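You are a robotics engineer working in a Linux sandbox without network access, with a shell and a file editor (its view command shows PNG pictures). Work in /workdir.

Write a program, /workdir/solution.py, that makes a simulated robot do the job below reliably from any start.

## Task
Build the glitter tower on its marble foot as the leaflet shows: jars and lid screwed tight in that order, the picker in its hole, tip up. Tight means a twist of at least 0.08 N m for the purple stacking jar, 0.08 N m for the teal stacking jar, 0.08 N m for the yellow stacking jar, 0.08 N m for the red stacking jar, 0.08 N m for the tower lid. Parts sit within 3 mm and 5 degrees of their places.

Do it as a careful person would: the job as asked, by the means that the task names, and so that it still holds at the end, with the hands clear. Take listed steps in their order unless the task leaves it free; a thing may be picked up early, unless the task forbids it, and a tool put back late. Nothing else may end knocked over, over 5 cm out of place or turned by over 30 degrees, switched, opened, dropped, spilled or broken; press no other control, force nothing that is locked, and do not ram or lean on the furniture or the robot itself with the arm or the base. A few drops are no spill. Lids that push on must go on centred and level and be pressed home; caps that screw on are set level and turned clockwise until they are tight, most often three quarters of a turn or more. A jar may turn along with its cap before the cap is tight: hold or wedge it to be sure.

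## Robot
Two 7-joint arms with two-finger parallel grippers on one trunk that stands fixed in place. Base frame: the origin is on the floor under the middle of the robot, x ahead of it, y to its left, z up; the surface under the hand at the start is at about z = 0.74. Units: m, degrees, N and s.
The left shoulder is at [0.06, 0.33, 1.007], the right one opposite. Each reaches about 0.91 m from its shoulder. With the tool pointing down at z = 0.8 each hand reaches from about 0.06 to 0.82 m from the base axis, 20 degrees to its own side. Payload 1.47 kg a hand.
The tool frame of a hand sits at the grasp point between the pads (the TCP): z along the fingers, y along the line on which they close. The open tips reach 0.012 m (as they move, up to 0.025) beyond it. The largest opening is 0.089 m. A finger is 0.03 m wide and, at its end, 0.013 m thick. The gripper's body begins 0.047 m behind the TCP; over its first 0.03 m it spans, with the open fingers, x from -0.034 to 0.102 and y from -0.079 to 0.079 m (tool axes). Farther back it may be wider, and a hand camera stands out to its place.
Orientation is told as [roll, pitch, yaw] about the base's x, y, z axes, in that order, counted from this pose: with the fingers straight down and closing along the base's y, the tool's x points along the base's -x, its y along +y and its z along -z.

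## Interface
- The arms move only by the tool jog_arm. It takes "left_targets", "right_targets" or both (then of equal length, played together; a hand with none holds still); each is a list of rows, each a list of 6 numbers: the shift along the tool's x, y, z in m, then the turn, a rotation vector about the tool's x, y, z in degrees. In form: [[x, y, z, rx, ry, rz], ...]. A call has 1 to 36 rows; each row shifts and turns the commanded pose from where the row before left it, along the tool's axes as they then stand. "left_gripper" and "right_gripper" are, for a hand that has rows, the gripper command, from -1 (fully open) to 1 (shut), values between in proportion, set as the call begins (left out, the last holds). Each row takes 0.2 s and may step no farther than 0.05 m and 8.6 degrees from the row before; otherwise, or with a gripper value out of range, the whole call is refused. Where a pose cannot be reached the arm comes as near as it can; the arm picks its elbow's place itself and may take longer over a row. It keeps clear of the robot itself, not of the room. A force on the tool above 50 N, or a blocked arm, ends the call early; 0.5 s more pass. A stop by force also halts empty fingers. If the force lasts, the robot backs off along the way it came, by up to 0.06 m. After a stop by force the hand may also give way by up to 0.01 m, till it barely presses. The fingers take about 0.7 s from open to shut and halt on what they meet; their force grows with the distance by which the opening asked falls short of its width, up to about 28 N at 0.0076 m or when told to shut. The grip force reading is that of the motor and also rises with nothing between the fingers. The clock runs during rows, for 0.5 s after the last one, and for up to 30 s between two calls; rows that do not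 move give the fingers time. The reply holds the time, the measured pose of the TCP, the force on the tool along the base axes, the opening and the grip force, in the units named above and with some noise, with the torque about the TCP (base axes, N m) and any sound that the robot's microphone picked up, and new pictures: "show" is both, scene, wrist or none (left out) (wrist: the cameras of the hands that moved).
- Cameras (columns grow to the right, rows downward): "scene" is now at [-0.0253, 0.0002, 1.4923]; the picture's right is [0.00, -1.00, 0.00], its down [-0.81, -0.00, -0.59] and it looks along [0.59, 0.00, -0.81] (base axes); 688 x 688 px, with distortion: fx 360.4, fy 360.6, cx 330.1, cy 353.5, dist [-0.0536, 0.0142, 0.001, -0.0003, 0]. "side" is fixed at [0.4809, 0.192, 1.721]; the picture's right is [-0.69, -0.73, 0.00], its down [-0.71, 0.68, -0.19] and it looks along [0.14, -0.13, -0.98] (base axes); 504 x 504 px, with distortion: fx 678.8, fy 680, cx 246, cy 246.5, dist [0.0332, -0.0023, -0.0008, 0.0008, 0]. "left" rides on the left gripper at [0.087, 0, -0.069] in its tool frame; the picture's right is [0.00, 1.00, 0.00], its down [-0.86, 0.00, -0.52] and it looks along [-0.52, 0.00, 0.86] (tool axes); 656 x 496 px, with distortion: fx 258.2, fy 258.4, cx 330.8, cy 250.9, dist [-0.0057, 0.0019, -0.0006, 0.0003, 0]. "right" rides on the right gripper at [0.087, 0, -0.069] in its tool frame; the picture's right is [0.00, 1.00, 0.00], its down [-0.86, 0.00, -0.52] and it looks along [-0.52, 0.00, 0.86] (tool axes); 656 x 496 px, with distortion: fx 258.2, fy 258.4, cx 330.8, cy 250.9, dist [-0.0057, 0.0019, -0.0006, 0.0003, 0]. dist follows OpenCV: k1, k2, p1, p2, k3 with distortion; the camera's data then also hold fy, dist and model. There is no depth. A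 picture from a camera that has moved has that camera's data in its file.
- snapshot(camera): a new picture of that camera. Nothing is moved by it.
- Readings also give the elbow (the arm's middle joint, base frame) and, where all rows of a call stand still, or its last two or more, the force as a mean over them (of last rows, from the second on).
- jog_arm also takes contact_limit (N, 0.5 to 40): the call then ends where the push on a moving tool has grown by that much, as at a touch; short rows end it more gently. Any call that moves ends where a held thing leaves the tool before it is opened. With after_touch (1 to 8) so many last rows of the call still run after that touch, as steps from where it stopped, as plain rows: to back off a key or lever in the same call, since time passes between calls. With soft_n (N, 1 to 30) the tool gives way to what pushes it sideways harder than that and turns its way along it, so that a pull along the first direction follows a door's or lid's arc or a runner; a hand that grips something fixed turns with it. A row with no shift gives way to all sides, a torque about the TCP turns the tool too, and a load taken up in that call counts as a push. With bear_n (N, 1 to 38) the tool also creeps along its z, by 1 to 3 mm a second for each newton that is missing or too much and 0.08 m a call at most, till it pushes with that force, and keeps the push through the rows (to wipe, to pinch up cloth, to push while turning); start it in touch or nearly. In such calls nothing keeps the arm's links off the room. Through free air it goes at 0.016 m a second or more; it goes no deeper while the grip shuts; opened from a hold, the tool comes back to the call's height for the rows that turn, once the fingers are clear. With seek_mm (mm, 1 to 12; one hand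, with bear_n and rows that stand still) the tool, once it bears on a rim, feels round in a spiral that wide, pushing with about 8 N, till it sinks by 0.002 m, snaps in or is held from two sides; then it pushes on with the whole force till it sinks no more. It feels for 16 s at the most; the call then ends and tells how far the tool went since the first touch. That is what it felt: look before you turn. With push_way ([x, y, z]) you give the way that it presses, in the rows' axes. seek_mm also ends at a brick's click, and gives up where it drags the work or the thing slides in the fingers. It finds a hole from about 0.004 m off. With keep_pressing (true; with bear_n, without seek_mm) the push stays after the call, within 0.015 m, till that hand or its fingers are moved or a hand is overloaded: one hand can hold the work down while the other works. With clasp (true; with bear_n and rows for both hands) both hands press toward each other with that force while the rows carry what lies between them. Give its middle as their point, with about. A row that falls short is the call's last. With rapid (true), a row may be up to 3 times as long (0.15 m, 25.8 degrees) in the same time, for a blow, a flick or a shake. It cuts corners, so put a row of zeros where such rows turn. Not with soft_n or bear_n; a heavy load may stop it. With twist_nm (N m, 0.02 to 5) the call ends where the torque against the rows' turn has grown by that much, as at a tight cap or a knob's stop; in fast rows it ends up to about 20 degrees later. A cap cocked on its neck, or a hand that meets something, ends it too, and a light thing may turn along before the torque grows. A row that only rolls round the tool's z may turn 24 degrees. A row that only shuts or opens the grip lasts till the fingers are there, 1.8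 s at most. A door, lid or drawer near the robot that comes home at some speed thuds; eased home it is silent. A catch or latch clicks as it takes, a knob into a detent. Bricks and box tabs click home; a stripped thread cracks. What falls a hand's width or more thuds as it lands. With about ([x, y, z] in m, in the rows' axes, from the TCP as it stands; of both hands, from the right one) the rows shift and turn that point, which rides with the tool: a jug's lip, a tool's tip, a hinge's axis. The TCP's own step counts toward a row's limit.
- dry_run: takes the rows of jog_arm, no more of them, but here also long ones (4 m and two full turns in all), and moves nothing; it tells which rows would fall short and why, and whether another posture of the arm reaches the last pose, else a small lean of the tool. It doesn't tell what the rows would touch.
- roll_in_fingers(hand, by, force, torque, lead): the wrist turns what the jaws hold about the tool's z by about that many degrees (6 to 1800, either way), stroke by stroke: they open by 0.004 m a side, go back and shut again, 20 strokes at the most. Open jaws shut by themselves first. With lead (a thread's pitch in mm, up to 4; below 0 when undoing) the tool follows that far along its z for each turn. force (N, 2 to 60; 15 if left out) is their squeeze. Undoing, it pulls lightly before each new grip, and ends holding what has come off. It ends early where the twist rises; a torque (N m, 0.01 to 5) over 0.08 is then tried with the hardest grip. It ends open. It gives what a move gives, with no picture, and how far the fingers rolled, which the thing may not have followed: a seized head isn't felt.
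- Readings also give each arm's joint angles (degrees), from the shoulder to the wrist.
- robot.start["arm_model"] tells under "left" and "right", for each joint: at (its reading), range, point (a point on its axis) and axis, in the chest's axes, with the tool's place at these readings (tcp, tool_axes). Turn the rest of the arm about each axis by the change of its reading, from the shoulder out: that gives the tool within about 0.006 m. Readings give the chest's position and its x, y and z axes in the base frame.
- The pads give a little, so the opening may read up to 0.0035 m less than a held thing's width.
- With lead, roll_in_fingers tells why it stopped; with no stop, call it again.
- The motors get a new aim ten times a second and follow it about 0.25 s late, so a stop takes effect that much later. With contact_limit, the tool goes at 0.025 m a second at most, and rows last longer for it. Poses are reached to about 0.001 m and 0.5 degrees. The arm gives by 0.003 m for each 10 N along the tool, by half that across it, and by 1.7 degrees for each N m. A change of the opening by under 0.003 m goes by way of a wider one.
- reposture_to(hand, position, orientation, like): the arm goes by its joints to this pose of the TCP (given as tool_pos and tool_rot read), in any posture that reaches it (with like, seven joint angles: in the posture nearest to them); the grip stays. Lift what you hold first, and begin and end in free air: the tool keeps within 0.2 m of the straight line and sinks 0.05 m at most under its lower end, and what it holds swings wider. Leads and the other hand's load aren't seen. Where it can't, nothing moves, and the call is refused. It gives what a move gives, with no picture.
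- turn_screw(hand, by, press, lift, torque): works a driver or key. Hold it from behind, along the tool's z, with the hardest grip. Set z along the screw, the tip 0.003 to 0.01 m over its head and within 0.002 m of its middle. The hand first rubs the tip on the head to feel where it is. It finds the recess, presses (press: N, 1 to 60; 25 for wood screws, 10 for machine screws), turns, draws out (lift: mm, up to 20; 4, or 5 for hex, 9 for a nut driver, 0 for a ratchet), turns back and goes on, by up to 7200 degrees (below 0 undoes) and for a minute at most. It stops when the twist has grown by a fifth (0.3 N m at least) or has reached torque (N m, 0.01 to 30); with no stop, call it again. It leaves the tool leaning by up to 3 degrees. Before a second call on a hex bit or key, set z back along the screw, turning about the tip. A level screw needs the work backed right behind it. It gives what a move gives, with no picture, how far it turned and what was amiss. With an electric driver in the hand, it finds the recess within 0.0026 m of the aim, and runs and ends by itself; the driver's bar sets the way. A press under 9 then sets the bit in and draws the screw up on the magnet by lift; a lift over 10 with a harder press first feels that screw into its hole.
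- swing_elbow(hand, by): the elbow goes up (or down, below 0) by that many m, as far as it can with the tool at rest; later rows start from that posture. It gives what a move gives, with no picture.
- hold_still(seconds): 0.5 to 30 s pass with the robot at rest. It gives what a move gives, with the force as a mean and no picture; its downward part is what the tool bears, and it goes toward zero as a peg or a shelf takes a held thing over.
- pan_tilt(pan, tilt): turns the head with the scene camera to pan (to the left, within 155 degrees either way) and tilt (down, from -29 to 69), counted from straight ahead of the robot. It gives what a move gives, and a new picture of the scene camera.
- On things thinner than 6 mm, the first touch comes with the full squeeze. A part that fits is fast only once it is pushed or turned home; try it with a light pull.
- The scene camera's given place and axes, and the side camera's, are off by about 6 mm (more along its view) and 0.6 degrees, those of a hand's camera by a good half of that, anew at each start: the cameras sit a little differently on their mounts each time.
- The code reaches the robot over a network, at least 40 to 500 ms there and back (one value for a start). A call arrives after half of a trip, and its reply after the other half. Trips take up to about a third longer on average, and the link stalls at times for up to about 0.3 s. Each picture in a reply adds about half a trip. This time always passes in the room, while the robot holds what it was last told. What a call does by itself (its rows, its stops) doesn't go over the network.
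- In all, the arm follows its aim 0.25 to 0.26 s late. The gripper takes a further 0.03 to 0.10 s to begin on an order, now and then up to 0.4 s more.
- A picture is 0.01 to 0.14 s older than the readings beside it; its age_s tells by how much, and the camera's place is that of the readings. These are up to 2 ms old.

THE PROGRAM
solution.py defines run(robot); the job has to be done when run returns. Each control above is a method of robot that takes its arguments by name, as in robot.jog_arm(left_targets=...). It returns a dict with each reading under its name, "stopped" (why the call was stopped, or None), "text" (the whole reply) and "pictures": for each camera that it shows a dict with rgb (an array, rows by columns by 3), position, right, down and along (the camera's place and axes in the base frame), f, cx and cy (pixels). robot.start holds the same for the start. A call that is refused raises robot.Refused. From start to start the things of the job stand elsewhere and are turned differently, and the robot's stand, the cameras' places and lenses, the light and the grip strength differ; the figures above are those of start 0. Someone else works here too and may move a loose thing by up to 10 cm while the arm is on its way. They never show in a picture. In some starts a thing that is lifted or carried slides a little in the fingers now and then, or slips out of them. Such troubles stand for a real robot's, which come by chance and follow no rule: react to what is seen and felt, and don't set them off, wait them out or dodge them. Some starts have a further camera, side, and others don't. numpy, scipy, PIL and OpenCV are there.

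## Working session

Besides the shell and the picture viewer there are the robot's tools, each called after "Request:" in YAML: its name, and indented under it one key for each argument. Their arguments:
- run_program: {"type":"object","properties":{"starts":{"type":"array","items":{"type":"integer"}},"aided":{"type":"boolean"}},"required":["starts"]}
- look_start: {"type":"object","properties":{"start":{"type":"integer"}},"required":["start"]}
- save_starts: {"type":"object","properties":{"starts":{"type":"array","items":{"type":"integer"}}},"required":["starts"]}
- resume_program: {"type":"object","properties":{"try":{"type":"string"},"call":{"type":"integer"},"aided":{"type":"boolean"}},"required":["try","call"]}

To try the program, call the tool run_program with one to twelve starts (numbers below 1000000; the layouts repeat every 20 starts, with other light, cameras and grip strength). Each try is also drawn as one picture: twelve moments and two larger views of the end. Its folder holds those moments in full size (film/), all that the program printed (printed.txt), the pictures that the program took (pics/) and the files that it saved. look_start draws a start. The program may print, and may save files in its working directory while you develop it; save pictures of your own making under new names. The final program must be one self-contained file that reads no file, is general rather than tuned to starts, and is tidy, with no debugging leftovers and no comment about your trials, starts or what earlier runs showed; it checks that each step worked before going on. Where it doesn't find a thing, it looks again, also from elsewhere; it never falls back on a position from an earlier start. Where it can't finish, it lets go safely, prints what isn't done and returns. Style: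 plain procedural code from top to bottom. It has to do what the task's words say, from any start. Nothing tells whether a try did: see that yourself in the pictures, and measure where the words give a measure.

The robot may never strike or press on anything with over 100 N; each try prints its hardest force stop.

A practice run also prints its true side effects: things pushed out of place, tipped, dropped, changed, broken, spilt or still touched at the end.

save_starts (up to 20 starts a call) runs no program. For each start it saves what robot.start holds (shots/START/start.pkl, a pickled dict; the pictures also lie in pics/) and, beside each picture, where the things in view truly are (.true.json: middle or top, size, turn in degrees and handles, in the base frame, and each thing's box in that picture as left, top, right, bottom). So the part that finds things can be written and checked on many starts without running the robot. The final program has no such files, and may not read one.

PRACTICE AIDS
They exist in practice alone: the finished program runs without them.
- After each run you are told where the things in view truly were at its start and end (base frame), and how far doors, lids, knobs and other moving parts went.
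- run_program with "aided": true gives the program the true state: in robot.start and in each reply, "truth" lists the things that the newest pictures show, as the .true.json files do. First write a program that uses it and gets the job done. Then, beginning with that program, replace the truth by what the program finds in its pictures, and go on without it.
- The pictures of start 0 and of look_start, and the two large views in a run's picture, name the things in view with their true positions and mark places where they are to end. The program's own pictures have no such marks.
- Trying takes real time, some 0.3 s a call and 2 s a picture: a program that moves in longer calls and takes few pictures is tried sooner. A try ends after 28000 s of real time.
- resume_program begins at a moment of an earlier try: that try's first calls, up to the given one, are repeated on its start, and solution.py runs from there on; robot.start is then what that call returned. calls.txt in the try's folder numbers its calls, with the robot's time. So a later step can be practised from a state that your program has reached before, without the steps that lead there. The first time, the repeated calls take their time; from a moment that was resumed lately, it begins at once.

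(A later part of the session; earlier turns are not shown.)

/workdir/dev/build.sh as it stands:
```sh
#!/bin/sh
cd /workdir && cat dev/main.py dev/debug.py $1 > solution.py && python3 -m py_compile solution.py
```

```bash
cd /workdir; sed -n 760,1100p dev/main.py
```

```text
    turn = yaw_change(hand, over) - (bearing(hand, over) - bearing(hand, aim(hand)))
    if abs(turn) > 45 and np.abs(aim(hand)[3:5]).max() < 2 and roll(hand, -turn) or move(hand, over, opening=opening):
        return state["stopped"]
    if miss(hand, over) > 0.008 or abs(state[hand + "_joint angles"][2]) > 70:
        reposture(hand, over)
    if miss(hand, over) > 0.008:
        return "the arm fell short"
    return move(hand, goal) if miss(hand, goal) > 0.003 else None


def grip(hand, opening):
    jog(hand, STILL * 3, opening)
    return state[hand + "_grip_width"]


def holding(hand, diameter):
    return -0.0045 < state[hand + "_grip_width"] - diameter < 0.002 and state[hand + "_gripper_force"] > 5


def loaded(hand):
    return state[hand + "_grip_width"] > 0.004 and state[hand + "_gripper_force"] > 5


def lower(hand, z, force, step=0.0012):
    """Go down slowly till the hand touches or is at this height; gives whether it touched."""
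    return bool(move(hand, at_height(aim(hand), z), step, contact_limit=force))


def release(hand, opening):
    """Take the push off the load, then open."""
    jog(hand, STILL * 4, bear_n=1)
    grip(hand, opening)


# ---------------------------------------------------------------- finding the parts
def overview():
    """The head's view of the whole table, with both arms out of the way."""
    for hand in ("right", "left"):
        park(hand)
    return make_view("scene", robot.pan_tilt(pan=6, tilt=48)["pictures"]["scene"])


def survey():
    views = [overview()]
    observe(views[0])
    for hand in ("right", "left"):
        jars = [parts[name] for name in STACK[:-1] if name in parts] or [np.array([0.55, 0.05])]
        spot = min(jars, key=lambda place: abs(gap(place, SHOULDER[hand]) - 0.6))
        for turn, back in ((60, 0), (140, 0.08), (220, 0), (300, 0.08)):
            xy = spot[:2] - back * unit(np.radians(bearing(hand, spot)))
            travel(hand, [*xy, 0.89, 0, 0, bearing(hand, spot) + SIDE[hand] * turn], FULL_OPENING)
            views.append(look(hand))
    spots = list(SEARCH_SPOTS)
    while not calibrate(views):
        if not spots:
            raise Stuck("the jars were not found")
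        views += look_around(spots.pop(0))
    maps.clear()
    parts.clear()
    for name in ["foot", "picker"] + STACK:
        places = [place for place in (find(view, name) for view in views) if place is not None]
        if places:
            ends = np.array([place[:2] + 0.1 * unit(place[2]) for place in places])
            apart = np.linalg.norm(ends[:, None] - ends, axis=2)
            parts[name] = places[np.flatnonzero(apart[apart.sum(1).argmin()] < 0.12)[-1]]  # the newest that agrees with most
    for view in views:
        update_maps(view)
    for name in ["foot", "picker"] + STACK:
        if name not in parts:
            search(name, SEARCH_SPOTS[0])


def look_around(xy):
    """Slanting views of a place from three sides."""
    hand = "left" if gap(xy, SHOULDER["left"]) < max(0.76, gap(xy, SHOULDER["right"])) else "right"
    views, shape = [], gripper_points(FULL_OPENING)
    for turn in sorted((60, 180, 300), reverse=state[hand + "_joint angles"][6] > 0):
        yaw = bearing(hand, xy) + SIDE[hand] * turn
        poses = [within_reach(hand, [*(xy[:2] - back * unit(np.radians(yaw))), 0.95, 0, 0, yaw]) for back in (0.08, 0.04, 0, -0.04, -0.08)]
        travel(hand, max(poses, key=lambda pose: min(clearance(pose, shape), 0.005)), FULL_OPENING)
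        views.append(look(hand))
    return views


def search(name, near):
    """Look for a part near a place, then all over the table. If it has fallen over, put it down properly."""
    spots, widened, laid = [near], False, np.zeros(3)
    for _ in range(16):
        parts.pop(name, None)
        if not spots and widened:
            break
        if not spots:
            spots, widened = likely_spots([overview()], name)[:3] + SEARCH_SPOTS, True
        spot = spots.pop(0)
        views = look_around(spot)
        heights = PICKER_HEIGHTS if name == "picker" else [None]
        places = [place for place in (find(view, name, z) for z in heights for view in views) if place is not None]
        pairs = [(one, other) for one, other in combinations(places, 2)
                 if gap(one, other) < 0.005 and np.cos(one[2] - other[2]) > 0.9 and np.array_equal(one[3:], other[3:])]
        if pairs:
            parts[name] = min(pairs, key=lambda pair: gap(*pair))[1]
            observe(views[-1])
            return
        fallen = find_fallen(views, name) if name in STACK else find_fallen_picker(views, spot) if name == "picker" and built else None
        if fallen and gap(fallen[0], spot) > 0.06:
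            spots.insert(0, fallen[0])
        elif fallen and name == "picker":
            spots.insert(0, relay_picker(*fallen))
        elif fallen:
            # On its side a part looks much the same both ways round, so the way it was laid down counts for more.
            middle, axis = fallen
            spot, laid = tumble(name, middle, -axis if abs(axis[2]) < 0.5 and axis @ laid < -0.5 else axis)
            spots.insert(0, spot)
        elif places and gap(places[-1], spot) > 0.06:
            spots.insert(0, places[-1])
    raise Stuck(f"the {name} part was not found in a state to be taken")


# ---------------------------------------------------------------- taking and moving parts
def finger_drop(pitch):
    """How far below the TCP the lowest corner of a nearly shut finger is."""
    return 0.024 * np.cos(np.radians(pitch)) + 0.015 * np.sin(np.radians(abs(pitch)))


def fumbled(pose):
    """How often a grip has failed at this place with the fingers closing along much the same line."""
    return sum(gap(pose, other) < 0.01 and abs(wrap(2 * (pose[5] - other[5]))) < 50 for other in fumbles)


def best_pose(hand, xy, tips_z, pitches, opening, ignore, levels=None, wish=0):
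    """The hand's pose over xy, with its fingertips at tips_z, that best keeps clear and at ease; and its clearance.

    The wish is for the last joint's angle.
    """
    shape, best = gripper_points(opening), (-np.inf, None, -1.0)
    for pitch, turn in product(pitches, range(-160, 161, 10)):
        pose = np.array([*xy[:2], tips_z + finger_drop(pitch), 0, pitch, bearing(hand, xy) + SIDE[hand] * (turn + 175)])
        reach = stretch(hand, at_height(pose, pose[2] + 0.045))
        if reach > 0.638 or pitch > 25 and abs(turn) > 40:
            continue
        room = clearance(pose, shape, ignore, levels)
        strain = 0.0002 * pitch + 0.00004 * abs(turn - wish) + 0.0003 * max(abs(turn) - 130, 0) + 0.2 * max(reach - 0.615, 0)
        merit = min(room, 0.02) + 2 * min(room, 0.008) - strain - 0.01 * fumbled(pose)
        if merit > best[0]:
            best = (merit, pose, room)
    return best[1:]


def tips_above_bottom(name):
    return {"black": FOOT_TOP - SOCKET_FLOOR + 0.002, "lid": 0.003}.get(name, 0.005)


def grasp_pose(hand, name, pitches, levels=None):
    wish = STROKE_START if levels else 0
    return best_pose(hand, parts[name], TABLE + tips_above_bottom(name), pitches, JAR_OPENING, name, levels, wish)


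def grasp(hand, name, pose, base):
    """Close the hand on an upright jar or lid that stands near a pose, at this height.

    Gives where its bottom's middle is in the tool's frame, or None.
    """
    move(hand, at_height(pose, pose[2] + 0.035))
    place = fit_round(look(hand), name, pose, base)
    if place is None or gap(place, pose) > 0.003 or move(hand, np.r_[place[:2], pose[2:]], 0.004, contact_limit=6):
        return None
    grip(hand, 0)
    if not holding(hand, 2 * RADIUS):
        grip(hand, JAR_OPENING)
        return None
    pose = tool(hand)
    return (lift(place[:2], base) - pose[:3]) @ tool_axes(pose) * [1, 0, 1]


def take(hand, name, pose):
    """Grip a jar or the lid on the table. Gives where its bottom's middle is in the tool's frame, or None."""
    if travel(hand, at_height(pose, pose[2] + 0.045), JAR_OPENING):
        fumbles.append(pose)
        return None
    if name not in observe(look(hand)):
        search(name, pose)
        return None
    if gap(parts[name], pose) > 0.012 or clearance(np.r_[parts[name][:2], pose[2:]], gripper_points(JAR_OPENING), name) < 0.001:
        return None
    held = grasp(hand, name, np.r_[parts[name][:2], pose[2:]], TABLE)
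    if held is None:
        fumbles.append(pose)
    else:
        del parts[name]
    return held


def free_pose(hand, pitch, taker, margin):
    """The hand's pose over a bare place of the table, where the taker can get at a part straight from above."""
    bare = cv2.distanceTransform(maps["table"], cv2.DIST_L2, 5) * MAP_STEP
    for name, place in parts.items():
        bare = np.minimum(bare, part_distance(name, place, MAP))
    if built:
        bare = np.minimum(bare, np.linalg.norm(MAP - on_foot(SOCKET_X), axis=-1) - 0.065)
    reach = {side: np.linalg.norm(MAP - SHOULDER[side][:2], axis=-1) for side in SIDE}
    merit = np.minimum(bare, margin) - 0.03 * np.linalg.norm(MAP - tool(hand)[:2], axis=-1)
    merit[(reach[taker] > 0.66) | (np.minimum(reach[taker], reach[hand]) < 0.45) | (reach[hand] > 0.72)] = -1
    choices = [(-0.5, aim(hand))]
    for _ in range(15):
        cell = np.unravel_index(merit.argmax(), merit.shape)
        pose, room = best_pose(hand, MAP[cell], TABLE + 0.003, [pitch], JAR_OPENING, None, wish=wrist_roll(hand, tool(hand)))
        choices.append((min(room, 0.012, bare[cell] - 0.03), pose))
        merit[np.linalg.norm(MAP - MAP[cell], axis=-1) < 0.035] = -1
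    return max(choices, key=lambda choice: choice[0])[1]


def put_down(hand, pitch, taker="left", margin=0.07):
    """Put what the hand holds, if it still does, on a free place of the table. Gives where the hand let go."""
    for _ in range(3):
        if loaded(hand) and not travel(hand, at_height(free_pose(hand, pitch, taker, margin), TABLE + 0.055)):
            lower(hand, TABLE + 0.012, 3, 0.002)
            break
    pose = aim(hand)
    grip(hand, JAR_OPENING)
    move(hand, pose - np.r_[0.03 * tool_axes(pose)[:, 2], 0, 0, 0])
    return pose[:2] + 0.015 * tool_axes(pose)[:2, 2]


def tumble(name, middle, axis):
    """Take a fallen part across its axis, turn it toward upright by up to a quarter turn and put it on a free place.

    Gives where to look for it next, and how its axis should lie there.
    """
    opening, best = 0.066, (-np.inf, None, None, None)
    shape, pitches = gripper_points(opening), np.arange(PITCH_RANGE[0], PITCH_RANGE[1] + 1, 10)
    for hand, pitch, turn, higher in product(SIDE, pitches[:-2], range(-160, 161, 10), (0, 0.006, 0.012)):
        pose = np.array([0, 0, 0, 0, pitch, bearing(hand, middle) + SIDE[hand] * (turn + 175)], float)
        askew = abs(axis @ tool_axes(pose)[:, 1])
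        pose[:3] = middle - 0.008 * tool_axes(pose)[:, 2]
        pose[2] = max(pose[2], TABLE + 0.002 + finger_drop(pitch)) + higher
        if 0.3 < askew < 0.97 or stretch(hand, at_height(pose, pose[2] + 0.045)) > 0.638 or pitch > 25 and abs(turn) > 40:
            continue
        # The tilts at which it could be let go: best is upright, next best on its side, else it is only moved.
        lean = np.degrees(np.arctan2(-axis[:2] @ unit(np.radians(pose[5])), axis[2]))
        tilts = np.abs(wrap(lean + pitch - pitches))
        costs = np.minimum(np.where(tilts < 35, 0.2 * tilts, 99), np.where(np.abs(tilts - 90) < 15, 40 + np.abs(tilts - 90), 99))
        costs = (costs if askew < 0.3 else 99) + 0.01 * np.abs(pitches)
        room = clearance(pose, shape)
        strain = 20 * min(askew, 1 - askew) + 0.02 * abs(pitch) + 1000 * higher + 3 * (hand == "right")
        merit = 500 * min(room, 0.012) - costs.min() - strain - 25 * fumbled(pose)
        if room > 0.002 and merit > best[0]:
            best = (merit, hand, pose, pitches[costs.argmin()])
    _, hand, pose, pitch = best
    if hand is None:
        raise Stuck(f"the fallen {name} part can't be reached")
    if travel(hand, at_height(pose, pose[2] + 0.045), opening) or move(hand, pose, 0.004, contact_limit=5):
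        fumbles.append(pose)
        return middle, axis
    grip(hand, 0)
    return put_down(hand, pitch), tool_axes(tool(hand)) @ (axis @ tool_axes(pose))


def bring_near(name):
    """Move a part that the left hand can't take from above to a free place where it can."""
    for hand in ("left", "right"):
        pose, room = grasp_pose(hand, name, range(0, 46, 5))
        if room > 0.003:
            if take(hand, name, pose) is not None:
                put_aside(hand, name, pose[4])
            return
    raise Stuck(f"the {name} part can't be reached")


def put_aside(hand, name, pitch):
    """Stand the held part on a free place; if it has left the hand on the way, look for it."""
    spot = put_down(hand, pitch)
    if tool(hand)[2] < TABLE + 0.08:
        parts[name] = np.r_[spot, 0]
    else:
        search(name, spot)


def foot_excess():
    """By how much the foot is too far off for the left arm to work on it from above."""
    return max(gap(on_foot(SOCKET_X), SHOULDER["left"]) - 0.68, gap(on_foot(HOLE_X), SHOULDER["left"]) - 0.70)


def bring_foot_near():
    """Hook the shut fingers into the socket and draw the foot closer, if the arm can't work on it from above."""
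    for _ in range(6):
        socket, excess = on_foot(SOCKET_X), foot_excess()
        if excess <= 0:
            return
        pose, room = best_pose("left", socket, FOOT_TOP - 0.006, range(20, 41, 5), 0, "tower")
        if pose is None:
            break
        pose[5] = bearing("left", socket) + 180
        travel("left", at_height(pose, pose[2] + 0.025), 0)
        if "foot" not in observe(look("left")):
            search("foot", socket)
        if gap(on_foot(SOCKET_X), socket) > 0.003:
            continue
        move("left", at_height(pose, pose[2] + 0.01))
        if lower("left", pose[2], 5):
            continue
        pull = unit(np.radians(pose[5])) * (excess + 0.032)
        move("left", np.r_[pose[:2] + pull, pose[2:]], 0.004, contact_limit=25)
        move("left", np.r_[tool("left")[:2] - 0.004 * unit(np.radians(pose[5])), pose[2:]])
        rise("left")
        if "foot" not in observe(look("left")):
            search("foot", socket)
    raise Stuck("the foot is out of reach")


# ---------------------------------------------------------------- building
def turning_range(axis, z):
    """The yaws at which a clockwise stroke over the tower begins and ends."""
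    shape = gripper_points(JAR_OPENING)
    yaws = bearing("left", axis) + 175 + np.arange(STROKE_START, -STROKE_START - 1, -15)
    rooms = np.array([clearance(np.array([*axis[:2], z, 0, 0, yaw]), shape, "tower") for yaw in yaws])
    free = np.r_[False, rooms >= min(0.004, np.median(rooms)), False]
    first, last = max(np.flatnonzero(free[1:] != free[:-1]).reshape(-1, 2), key=np.ptp)
    return yaws[first], yaws[last - 1]


def find_axis(view):
    """Correct the foot's place by the socket or the top of the tower; gives whether that was seen."""
    place = find_round(view, built[-1], seat(len(built) - 1), on_foot(SOCKET_X)) if built else find(view, "foot")
    if place is None:
        return False
    if not built:
        parts["foot"] = place
        place = find_socket(view)
    parts["foot"][:2] += place[:2] - on_foot(SOCKET_X)
    return True


def feel_in(pose, step, deepest, force, entered):
    """Lower the load from a pose till it touches, then from a little to each side, till it has entered."""
    for probe in PROBES:
        above = pose + np.r_[tool_axes(pose)[:, :2] @ probe * step, 0, 0, 0]
        if miss("left", above) > 0.001:
            move("left", above, 0.012)
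        touched = lower("left", deepest, force)
        if touched and loaded("left") and entered():
            return True
```

```bash
cd /workdir; sed -n 1100,1431p dev/main.py; cat dev/debug.py
```

```text
            return True
        move("left", at_height(aim("left"), pose[2]), 0.012)
        if not touched or not loaded("left"):
            break
    return False


def twist(degrees, **options):
    """Turn the held part; gives whether the torque ended that."""
    count = int(abs(degrees) / 15) + 1
    aims.pop("left", None)
    return "torque" in (jog("left", STILL * 2 + [[0, 0, 0, 0, 0, float(degrees) / count]] * count, **options) or "")


def sinks_by_thread(degrees):
    """Turn the held part under a light push; gives whether it went down or up as on a thread."""
    start = tool("left")[2]
    twist(degrees, bear_n=8, twist_nm=0.3)
    return (start - tool("left")[2]) / degrees > 0.45 * THREAD_DEPTH / THREAD_TURN and loaded("left")


def thread_takes(stroke):
    """Turn the held part on the neck, part of the way back and on again. If it doesn't follow the thread, turn it free."""
    turned_on = 0
    for degrees in (stroke, -stroke / 2, stroke / 2):
        turned_on += degrees
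        if not sinks_by_thread(degrees):
            twist(-turned_on - 20, bear_n=8, twist_nm=0.3)
            jog("left", STILL * 4, bear_n=1)
            return False
    return True


def set_on(name, held):
    """Carry the held part over, and lower it into the socket or start it on the top jar's thread. Gives whether that worked."""
    level, gripped = len(built), look("left")
    for _ in range(5):
        axis = on_foot(SOCKET_X)
        if not built and foot_excess() > 0:
            return False
        first, last = turning_range(axis, seat(level) + held[2]) if built else [bearing("left", axis) + 180] * 2
        if travel("left", [*axis, tower_top(level) + held[2] + 0.05, 0, 0, first]) or not holding("left", 2 * RADIUS):
            return False
        view = look("left")
        if has_slid(gripped, view) or not find_axis(view):
            return False
        if gap(on_foot(SOCKET_X), axis) > 0.008:
            continue
        rim = tower_top(level) + held[2]
        pose = np.array([*on_foot(SOCKET_X), rim + 0.005, 0, 0, first])
        pose[:2] -= (tool_axes(pose) @ held)[:2]
        if move("left", pose, 0.006, contact_limit=5) or not holding("left", 2 * RADIUS):
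            return False
        view = look("left")
        if has_slid(gripped, view):
            return False
        if built:
            return feel_in(pose, 0.0013, rim - 0.009, 3, lambda: thread_takes(first - last))
        place = fit_foot(view, parts["foot"])
        if place is not None and gap(place, parts["foot"]) < 0.006:
            return feel_in(pose, 0.0017, rim - 0.015, 6, lambda: tool("left")[2] < rim - 0.0055)
    return False


def start_where_it_fell(name):
    """If the part has slipped out right over its place and stands there, grip it again. Gives whether it is in or started."""
    axis, base = on_foot(SOCKET_X), seat(len(built)) + THREAD_DEPTH * bool(built)
    if loaded("left") or gap(tool("left"), axis) > 0.03:
        return False
    z = base + finger_drop(0) + tips_above_bottom(name)
    first, last = turning_range(axis, z)
    travel("left", [*axis, z + 0.06, 0, 0, first], JAR_OPENING)
    place = fit_round(look("left"), name, axis, base)
    if place is None or gap(place, axis) > (0.004 if built else 0.008):
        return False
    held = grasp("left", name, np.array([*place[:2], z, 0, 0, first]), base)
    return held is not None and (thread_takes(first - last) if built else set_on(name, held))


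def press(force):
    """Push down on the held part, in steps that don't overshoot, and keep the hand from drifting sideways as it does."""
    start = tool("left")
    for _ in range(6):
        missing = force - state["left_contact_force"][2]
        if missing < 2 or tool("left")[2] < start[2] - 0.002:
            return
        shift = np.r_[0.7 * (start - tool("left"))[:2], -missing / 2800] @ tool_axes(start)
        jog("left", [[*map(float, shift / 3), 0, 0, 0]] * 3 + STILL * 2)


def screw_down(name):
    """Run the started part down its thread, then tighten it. The push on it keeps the tower from turning along."""
    axis, z = on_foot(SOCKET_X), seat(len(built)) + finger_drop(0) + tips_above_bottom(name)
    first, last = turning_range(axis, z)
    done, push = first - last, 17 if name == "lid" else 22
    for _ in range(10):
        release("left", JAR_OPENING)
        roll("left", -yaw_change("left", [*axis, 0, 0, 0, first]))
        move("left", [*axis, z + 0.001 + THREAD_DEPTH * max(0, 1 - done / THREAD_TURN), 0, 0, first])
        grip("left", 0)
        if not holding("left", 2 * RADIUS):
            break
        if done < THREAD_TURN:
            twist(first - last, bear_n=8, twist_nm=0.3)
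        else:
            press(push)
            tight = twist(first - last, twist_nm=TIGHT)
            # Fingers that have slid down onto the jar below would feel its drag instead of the thread.
            slid = tool("left")[2] < z - tips_above_bottom(name) + 0.0005
            if tight and not slid:
                return
            push = np.clip(push + (-3 if slid else 2), 13, 24)
        done += first - last
    release("left", JAR_OPENING)
    raise Stuck(f"the {name} part did not get tight")


def check_top():
    """Make sure that the last part stands where it belongs."""
    for turn in (None, 120, 240, 60):
        axis = on_foot(SOCKET_X)
        yaw = aim("left")[5] if turn is None else bearing("left", axis) + turn
        travel("left", [*axis, tower_top(len(built)) + 0.07, 0, 0, yaw])
        if find_axis(look("left")):
            return
    raise Stuck(f"the {built[-1]} part is not on the tower")


def make_takeable(name, level):
    """See that the left hand will be able to take a part from above when the tower has so many levels."""
    for _ in range(8):
        pose, room = grasp_pose("left", name, [0], level)
        if room > 0.003:
            return pose
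        bring_near(name)
    raise Stuck(f"the {name} part could not be brought within reach")


def add_level(name):
    for _ in range(12):
        if not built:
            bring_foot_near()
        held = take("left", name, make_takeable(name, len(built)))
        if held is None:
            continue
        if set_on(name, held) or start_where_it_fell(name):
            if built:
                screw_down(name)
            release("left", JAR_OPENING)
            built.append(name)
            check_top()
            return
        refused = loaded("left")
        put_aside("left", name, 0)
        if refused and not built:
            search("foot", parts["foot"])
    raise Stuck(f"the {name} part could not be set on")


# ---------------------------------------------------------------- the picker
def pinch_picker(hand, pose):
    """Go down to a pose, or nearly, and close the hand; gives whether it holds the picker."""
    if not move(hand, pose, 0.004, contact_limit=5) or tool(hand)[2] < pose[2] + 0.006:
        grip(hand, 0)
        if holding(hand, 2 * PICKER_RADIUS):
            parts.pop("picker", None)
            return True
        grip(hand, PICKER_OPENING)
    fumbles.append(pose)
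    return False


def relay_picker(middle, half):
    """Take the picker across its shaft in any way that has room, and lay it where the right hand can take it.

    Gives where to look for it next.
    """
    shape, best = gripper_points(PICKER_OPENING), (-np.inf, None, None)
    heading, shifts = np.degrees(np.arctan2(half[1], half[0])), np.linspace(-1, 1, 9)
    for hand, pitch, askew, flip, shift, depth in product(SIDE, range(-30, 46, 15), (0, -20, 20), (0, 180), shifts, (0.001, 0.003, 0.007)):
        pose, point = np.array([0, 0, 0, 0, pitch, heading + flip + askew], float), middle + shift * half
        pose[:2] = (point - tool_axes(pose) @ [-0.012 * np.sign(pitch), 0, 0.024])[:2]
        pose[2] = max(point[2] - depth, TABLE + 0.0015) + finger_drop(pitch)
        if abs(wrist_roll(hand, pose)) > (40 if pitch > 25 else 160) or stretch(hand, at_height(pose, pose[2] + 0.04)) > 0.638:
            continue
        room = clearance(at_height(pose, pose[2] + 0.008), shape, "picker")
        merit = min(room, 0.008) + 0.5 * depth + 0.2 * point[2] - 0.002 * abs(shift) - 0.00005 * (abs(pitch) + abs(askew)) - 0.01 * fumbled(pose)
        if merit > best[0] and clearance(pose, shape, "picker") > 0.001:
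            best = (merit, hand, pose)
    _, hand, pose = best
    if hand is None:
        raise Stuck("the picker can't be reached")
    if travel(hand, at_height(pose, pose[2] + 0.04), PICKER_OPENING) or not pinch_picker(hand, pose):
        return middle
    upright = abs(half[2]) > 2 * np.hypot(half[0], half[1])
    return put_down(hand, PITCH_RANGE[1] if upright else pose[4], "right", 0.09)


def picker_pose():
    """The right hand's pose across the picker's shaft, with the camera toward its butt."""
    place = parts["picker"]
    pose = np.array([*(place[:2] + 0.04 * unit(place[2])), max(place[3] + 0.017, TABLE + 0.0255), 0, 0, np.degrees(place[2])])
    pose[5] += wrist_roll("right", pose) - np.clip(wrist_roll("right", pose), -165, 165)
    return pose


def take_picker():
    """Pick the picker up in the right hand. Gives how far ahead of the TCP it lies, or None."""
    pose, (_, _, heading, z) = picker_pose(), parts["picker"]
    cramped = clearance(pose, gripper_points(PICKER_OPENING), "picker") < 0.002
    if cramped or fumbled(pose) or stretch("right", at_height(pose, pose[2] + 0.04)) > 0.641:
        between_posts = z == PICKER_HEIGHTS[0] and not fumbled(pose)
        search("picker", relay_picker(lift(pose[:2], z), lift((0.01 if between_posts else 0.035) * unit(heading), 0)))
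        return None
    if travel("right", at_height(pose, pose[2] + 0.04), PICKER_OPENING):
        return None
    if "picker" in observe(look("right")):
        if miss("right", at_height(picker_pose(), pose[2] + 0.04)) > 0.004:
            return None
        if pinch_picker("right", picker_pose()):
            return tool("right")[2] - z
    search("picker", pose)
    return None


def hand_over(reach):
    """Pass the picker, which lies so far ahead of the right TCP, to the left hand, butt forward along the fingers.

    Gives whether the left hand holds it.
    """
    offer = np.array([0.5, -0.02, 1.0, 0, -45, 90])
    if rise("right") or move("right", np.r_[offer[:3], aim("right")[3:]]):
        return False
    reposture("right", offer, [34, 5, -12, 125, 55, 51, 76])
    if not holding("right", 2 * PICKER_RADIUS):
        return False
    pose = tool("right")
    tipward, ahead = -tool_axes(pose)[:, 0], tool_axes(pose)[:, 2]
    meet = np.array([*(pose[:3] + reach * ahead + 0.046 * tipward), 45, 0, 180])
    grip("left", 0.04)
    reposture("left", meet + np.r_[0.07 * tipward, 0, 0, 0], [40, 5, -10, 120, 55, 48, -5])
    move("left", meet, 0.004, contact_limit=5)
    grip("left", 0)
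    grip("right", 0.04)
    move("right", aim("right") - np.r_[0.06 * ahead, 0, 0, 0])
    park("right")
    return holding("left", 2 * PICKER_RADIUS)


def insert_picker():
    """Lower the picker into its hole, with the hand's thin side toward the tower. Gives whether it went in."""
    pose = np.array([*on_foot(HOLE_X), FOOT_TOP + 0.11, 0, 0, np.degrees(parts["foot"][2]) + 180])
    pose[5] += np.clip(wrist_roll("left", pose), -150, 150) - wrist_roll("left", pose)
    if move("left", [*aim("left")[:2], 1.03, 0, 0, 180]) or travel("left", at_height(pose, 1.03)) or move("left", pose):
        return False
    for shift in (0.008, -0.008, 0):
        hole = find_hole(look("left"))
        if hole is not None:
            break
        move("left", pose + np.r_[shift * tool_axes(pose)[:, 1], 0, 0, 0])
    else:
        return False
    axis = on_foot(SOCKET_X)
    heading = np.arctan2(*(hole - axis)[::-1])
    parts["foot"] = np.r_[axis - SOCKET_X * unit(heading), heading]
    # A touch on the foot beside the hole tells how far the picker sticks out of the fingers.
    pose[:2] = hole
    move("left", pose + np.r_[0.012 * tool_axes(pose)[:, 1], 0, 0, 0])
    if not lower("left", FOOT_TOP + 0.06, 3, 0.002) or not loaded("left"):
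        return False
    rim = tool("left")[2]
    move("left", at_height(aim("left"), rim + 0.003))
    return feel_in(at_height(pose, rim + 0.003), 0.0015, rim - 0.024, 4, lambda: tool("left")[2] < rim - 0.008)


def picker_stands():
    """Whether the picker's shaft is seen rising from the hole."""
    move("left", at_height(aim("left"), 0.93))
    view, across = look("left"), on_foot(HOLE_X) + np.outer(np.linspace(-0.004, 0.004, 5), tool_axes(aim("left"))[:2, 1])
    shaft = lift(np.tile(across, (8, 1, 1)), FOOT_TOP + np.linspace(0.02, 0.05, 8)[:, None])
    return sample(view, colour_mask(view, "picker"), shaft).max(1).mean() > 0.6


def stand_picker():
    for _ in range(14):
        reach = take_picker()
        if reach is None:
            continue
        if hand_over(reach) and any(loaded("left") and insert_picker() for _ in range(2)):
            release("left", PICKER_OPENING)
        if not loaded("left") and gap(tool("left"), on_foot(HOLE_X)) < 0.02 and picker_stands():
            return
        hand = "left" if loaded("left") or parked("right") else "right"
        spot = put_down(hand, PITCH_RANGE[1] if hand == "left" else 0, "right", 0.09) if loaded(hand) else tool(hand)
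        check_top()
        search("picker", spot)
    raise Stuck("the picker is not in its hole")


# ---------------------------------------------------------------- the job
def build():
    bring_foot_near()
    for level, name in enumerate(STACK):
        make_takeable(name, level)
    for name in STACK:
        add_level(name)
    stand_picker()


def let_go():
    """Put down what the hands still hold and take them clear."""
    for hand in sorted(SIDE, key=loaded, reverse=True):
        if loaded(hand) and gap(tool(hand), on_foot(SOCKET_X)) < 0.01 and tool(hand)[2] < tower_top(len(built)) + 0.04:
            release(hand, JAR_OPENING)
        elif loaded(hand):
            put_down(hand, PITCH_RANGE[1] if hand == "left" and built == STACK else 0)
        park(hand)


def run(given_robot):
    global robot
    robot = given_robot
    for store in (state, parts, built, aims, mounts, fumbles, table_rgb, maps):
        store.clear()
    state.update(robot.start)
    try:
        survey()
        build()
        print("Done: the tower is screwed together and the picker stands in its hole.")
    except (Stuck, robot.Refused) as reason:
        print(f"Not done: {', '.join(STACK[len(built):] + ['picker'])} not in place, because {reason}.")
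    let_go()


# ================= debug hooks (development only)
import pickle, functools, time as _time
_last = {}
_STORES = ('parts', 'built', 'aims', 'mounts', 'fumbles', 'table_rgb', 'maps')
def _fmt(v):
    if isinstance(v, np.ndarray): return '[' + ' '.join('%.4f' % x if abs(x) < 2 else '%.0f' % x for x in v.ravel()[:8]) + ']'
    if isinstance(v, (tuple, list)): return '(' + ','.join(_fmt(x) for x in v[:6]) + ')'
    if isinstance(v, dict): return '{..}'
    if isinstance(v, float): return '%.4f' % v
    return str(v)[:70]
_log = open('trace.txt', 'w')
_depth = [0]
def _say(*a):
    _log.write('%6.1f #%d ' % (state.get('time_s', 0), _calls[0]) + '  ' * _depth[0] + ' '.join(map(str, a)) + '\n'); _log.flush()
def _trace(f):
    @functools.wraps(f)
    def g(*a, **k):
        if f.__name__ in ('add_level', 'stand_picker', 'bring_foot_near', 'search'):
            pickle.dump({n: globals()[n] for n in _STORES}, open('state_%d.pkl' % _calls[0], 'wb'))
        _say('>', f.__name__, *map(_fmt, a), *('%s=%s' % (n, _fmt(v)) for n, v in k.items())); _depth[0] += 1
        try: r = f(*a, **k)
        finally: _depth[0] -= 1
        _say('<', f.__name__, _fmt(r)); return r
    return g
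def _result(f):
    @functools.wraps(f)
    def g(*a, **k):
        r = f(*a, **k)
        if not _quiet[0]: _say('=', f.__name__, *map(_fmt, a), '->', _fmt(r))
        return r
    return g
_quiet = [0]
def _mute(f):
    @functools.wraps(f)
    def g(*a, **k):
        _quiet[0] += 1
        try: r = f(*a, **k)
        finally: _quiet[0] -= 1
        if f.__name__ == 'observe': _say('= observe', ' '.join('%s%s' % (n, _fmt(parts[n]) if n in parts else '') for n in sorted(r)))
        if f.__name__ == 'calibrate': _say('= mounts', {c: (m[:3] * 1000).round(1).tolist() + np.degrees(m[3:]).round(2).tolist() for c, m in mounts.items()})
        return r
    return g
_calls = [0]
class _Spy:
    def __init__(s, r): s._r = r; s.start = r.start; s.Refused = r.Refused
    def __getattr__(s, n):
        def f(**k):
            try: r = getattr(s._r, n)(**k)
            except s.Refused as e:
                _say('REFUSED', n, e); raise
            _calls[0] += 1
            h = k.get('hand') or ('left' if 'left_targets' in k else 'right' if 'right_targets' in k else None)
            o = {a: (round(b, 2) if isinstance(b, float) else b) for a, b in k.items() if 'targets' not in a and a not in ('hand', 'position', 'orientation', 'like')}
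            t = ''
            if h:
                t = '%s n%d %s r%s F%s T%s w%s g%s q%s' % (h[0], len(k.get(h + '_targets', [])), r[h + '_tool_pos'], r[h + '_tool_rot'], r[h + '_contact_force'], r[h + '_torque'], r[h + '_grip_width'], r[h + '_gripper_force'], [round(x) for x in r[h + '_joint angles']])
                t = t.replace(', ', ',')
            x = [l[:200] for l in r['text'].split('\n') if l and not l.startswith(('time_s', 'left_', 'right_', 'chest', 'head pan', 'left joints', 'right joints', 'truth', 'taken', 'stopped: None'))] if h else []
            _say(n[:4], t, o or '', *(['!!'] + x if x else []))
            if 'truth' in r and n == 'snapshot':
                T = r['truth']; T = T['things'] if isinstance(T, dict) else T
                for x in T:
                    v = (x['centre'], x.get('tilt'), x.get('yaw'))
                    if _last.get(x['name']) != v and 'leaflet' not in x['name'] and 'switch' not in x['name']:
                        _last[x['name']] = v; _say('   TRUE', x['name'], *v)
            return r
        return f
for _n in ('survey search take bring_near bring_foot_near set_on screw_down add_level stand_picker park take_picker hand_over insert_picker put_down feel_in let_go check_top tumble put_aside thread_takes press start_where_it_fell relay_picker carry').split():
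    if _n in globals(): globals()[_n] = _trace(globals()[_n])
for _n in 'fit_round fit_foot find_axis grasp_pose free_pose has_slid sinks_by_thread find_hole find_fallen find_fallen_picker picker_stands likely_spots'.split():
    if _n in globals(): globals()[_n] = _result(globals()[_n])
for _n in 'observe calibrate'.split(): globals()[_n] = _mute(globals()[_n])
_run = run
def run(r):
    t = _time.time(); c = _time.process_time()
    try: _run(_Spy(r))
    finally:
        print('cpu', round(_time.time() - t), round(_time.process_time() - c), 'built', len(built))
        if 'room' in maps: cv2.imwrite('room.png', cv2.resize(np.dstack([np.clip(128 + maps['room'] * 1500, 0, 255), maps['table'] * 200, (maps['room'] < 0) * 255]).astype(np.uint8)[::-1, ::-1], None, fx=2, fy=2))
```

```bash
cd /workdir; sh dev/build.sh && echo built; cat dev/summ.py; cat dev/t41.py | head -40
```

```text
built
import re,sys,glob,numpy as np
# per run: the tightening stop of each joint (degrees turned in that stroke), sounds, recoveries
for p in sys.argv[1:]:
  for f in sorted(glob.glob('/workdir/runs/'+p+'*/trace.txt'),key=lambda f:int(f.split('start')[-1].split('/')[0])):
    L=open(f).read().split('\n'); name=None; out=[]; prev=None; ev=[]
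    for l in L:
        m=re.search(r'> add_level (\w+)',l)
        if m: name=m.group(1)
        if '> stand_picker' in l: name='picker'
        m=re.search(r'jog_ l n(\d+) (\[.*?\]) r(\[.*?\]) F(\[.*?\]) T(\[.*?\])',l)
        if m:
            rot,F=eval(m.group(3)),eval(m.group(4))
            if "'twist_nm': 0.11" in l:
                out.append('%s:%s/%dN'%(name[:3],'%d'%((prev[0][2]-rot[2])%360) if 'torque grew' in l else 'free',prev[1][2]))
            prev=(rot,F)
        for key in ('> search','> tumble','> bring_near','> relay','REFUSED','> put_aside'):
            if key in l: ev.append((l.split(key)[1].split() or [''])[0 if key!='> put_aside' else 1].join([key.strip('> ')+':','']))
        if '!!' in l:
            t=l.split('!!')[1]
            if 'left the tool' in t or 'slip' in t or 'leaves' in t: ev.append('SLIP@'+str(name))
            if re.search('sound|thud|crack|click|heard',t): ev.append('SOUND(%s)'%t[-60:])
        if 'has_slid' in l and 'True' in l: ev.append('SLID@'+name)
        if 'sinks_by_thread' in l and 'False' in l: ev.append('nothread@'+name)
    print(f.split('/')[-2],' '.join(out),'|',' '.join(ev))
import re,glob,numpy as np
rows=[]
for f in sorted(glob.glob('runs/02[4-9]*/trace.txt')+glob.glob('runs/03*/trace.txt')):
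    t=open(f).read()
    for blk in re.findall(r'> set_on black(.*?)< set_on (\w+)',t,re.S):
        b,res=blk
        fi=re.search(r'> feel_in \[(\S+) (\S+) \S+ \S+ \S+ (\S+)\]',b); ff=re.findall(r'fit_foot .* -> \[(\S+) (\S+) (\S+)\]',b)
        if not fi or not ff: continue
        n=len(re.findall(r"'contact_limit': 6",b))
        L=__import__('pickle').load(open('dev/layouts.pkl','rb')); s=int(re.search(r'start(\d+)',f).group(1))%20
        rel=(float(fi.group(3))-L[s]['marble foot']['yaw']+180)%360-180
        rows.append((round(rel),s,n,res))
from collections import defaultdict
D=defaultdict(list)
for rel,s,n,res in rows: D[s].append((rel,n if res=='True' else 'X'))
for s in sorted(D,key=lambda s:abs(D[s][0][0])): print(s,D[s][0][0],[x[1] for x in D[s]])
```

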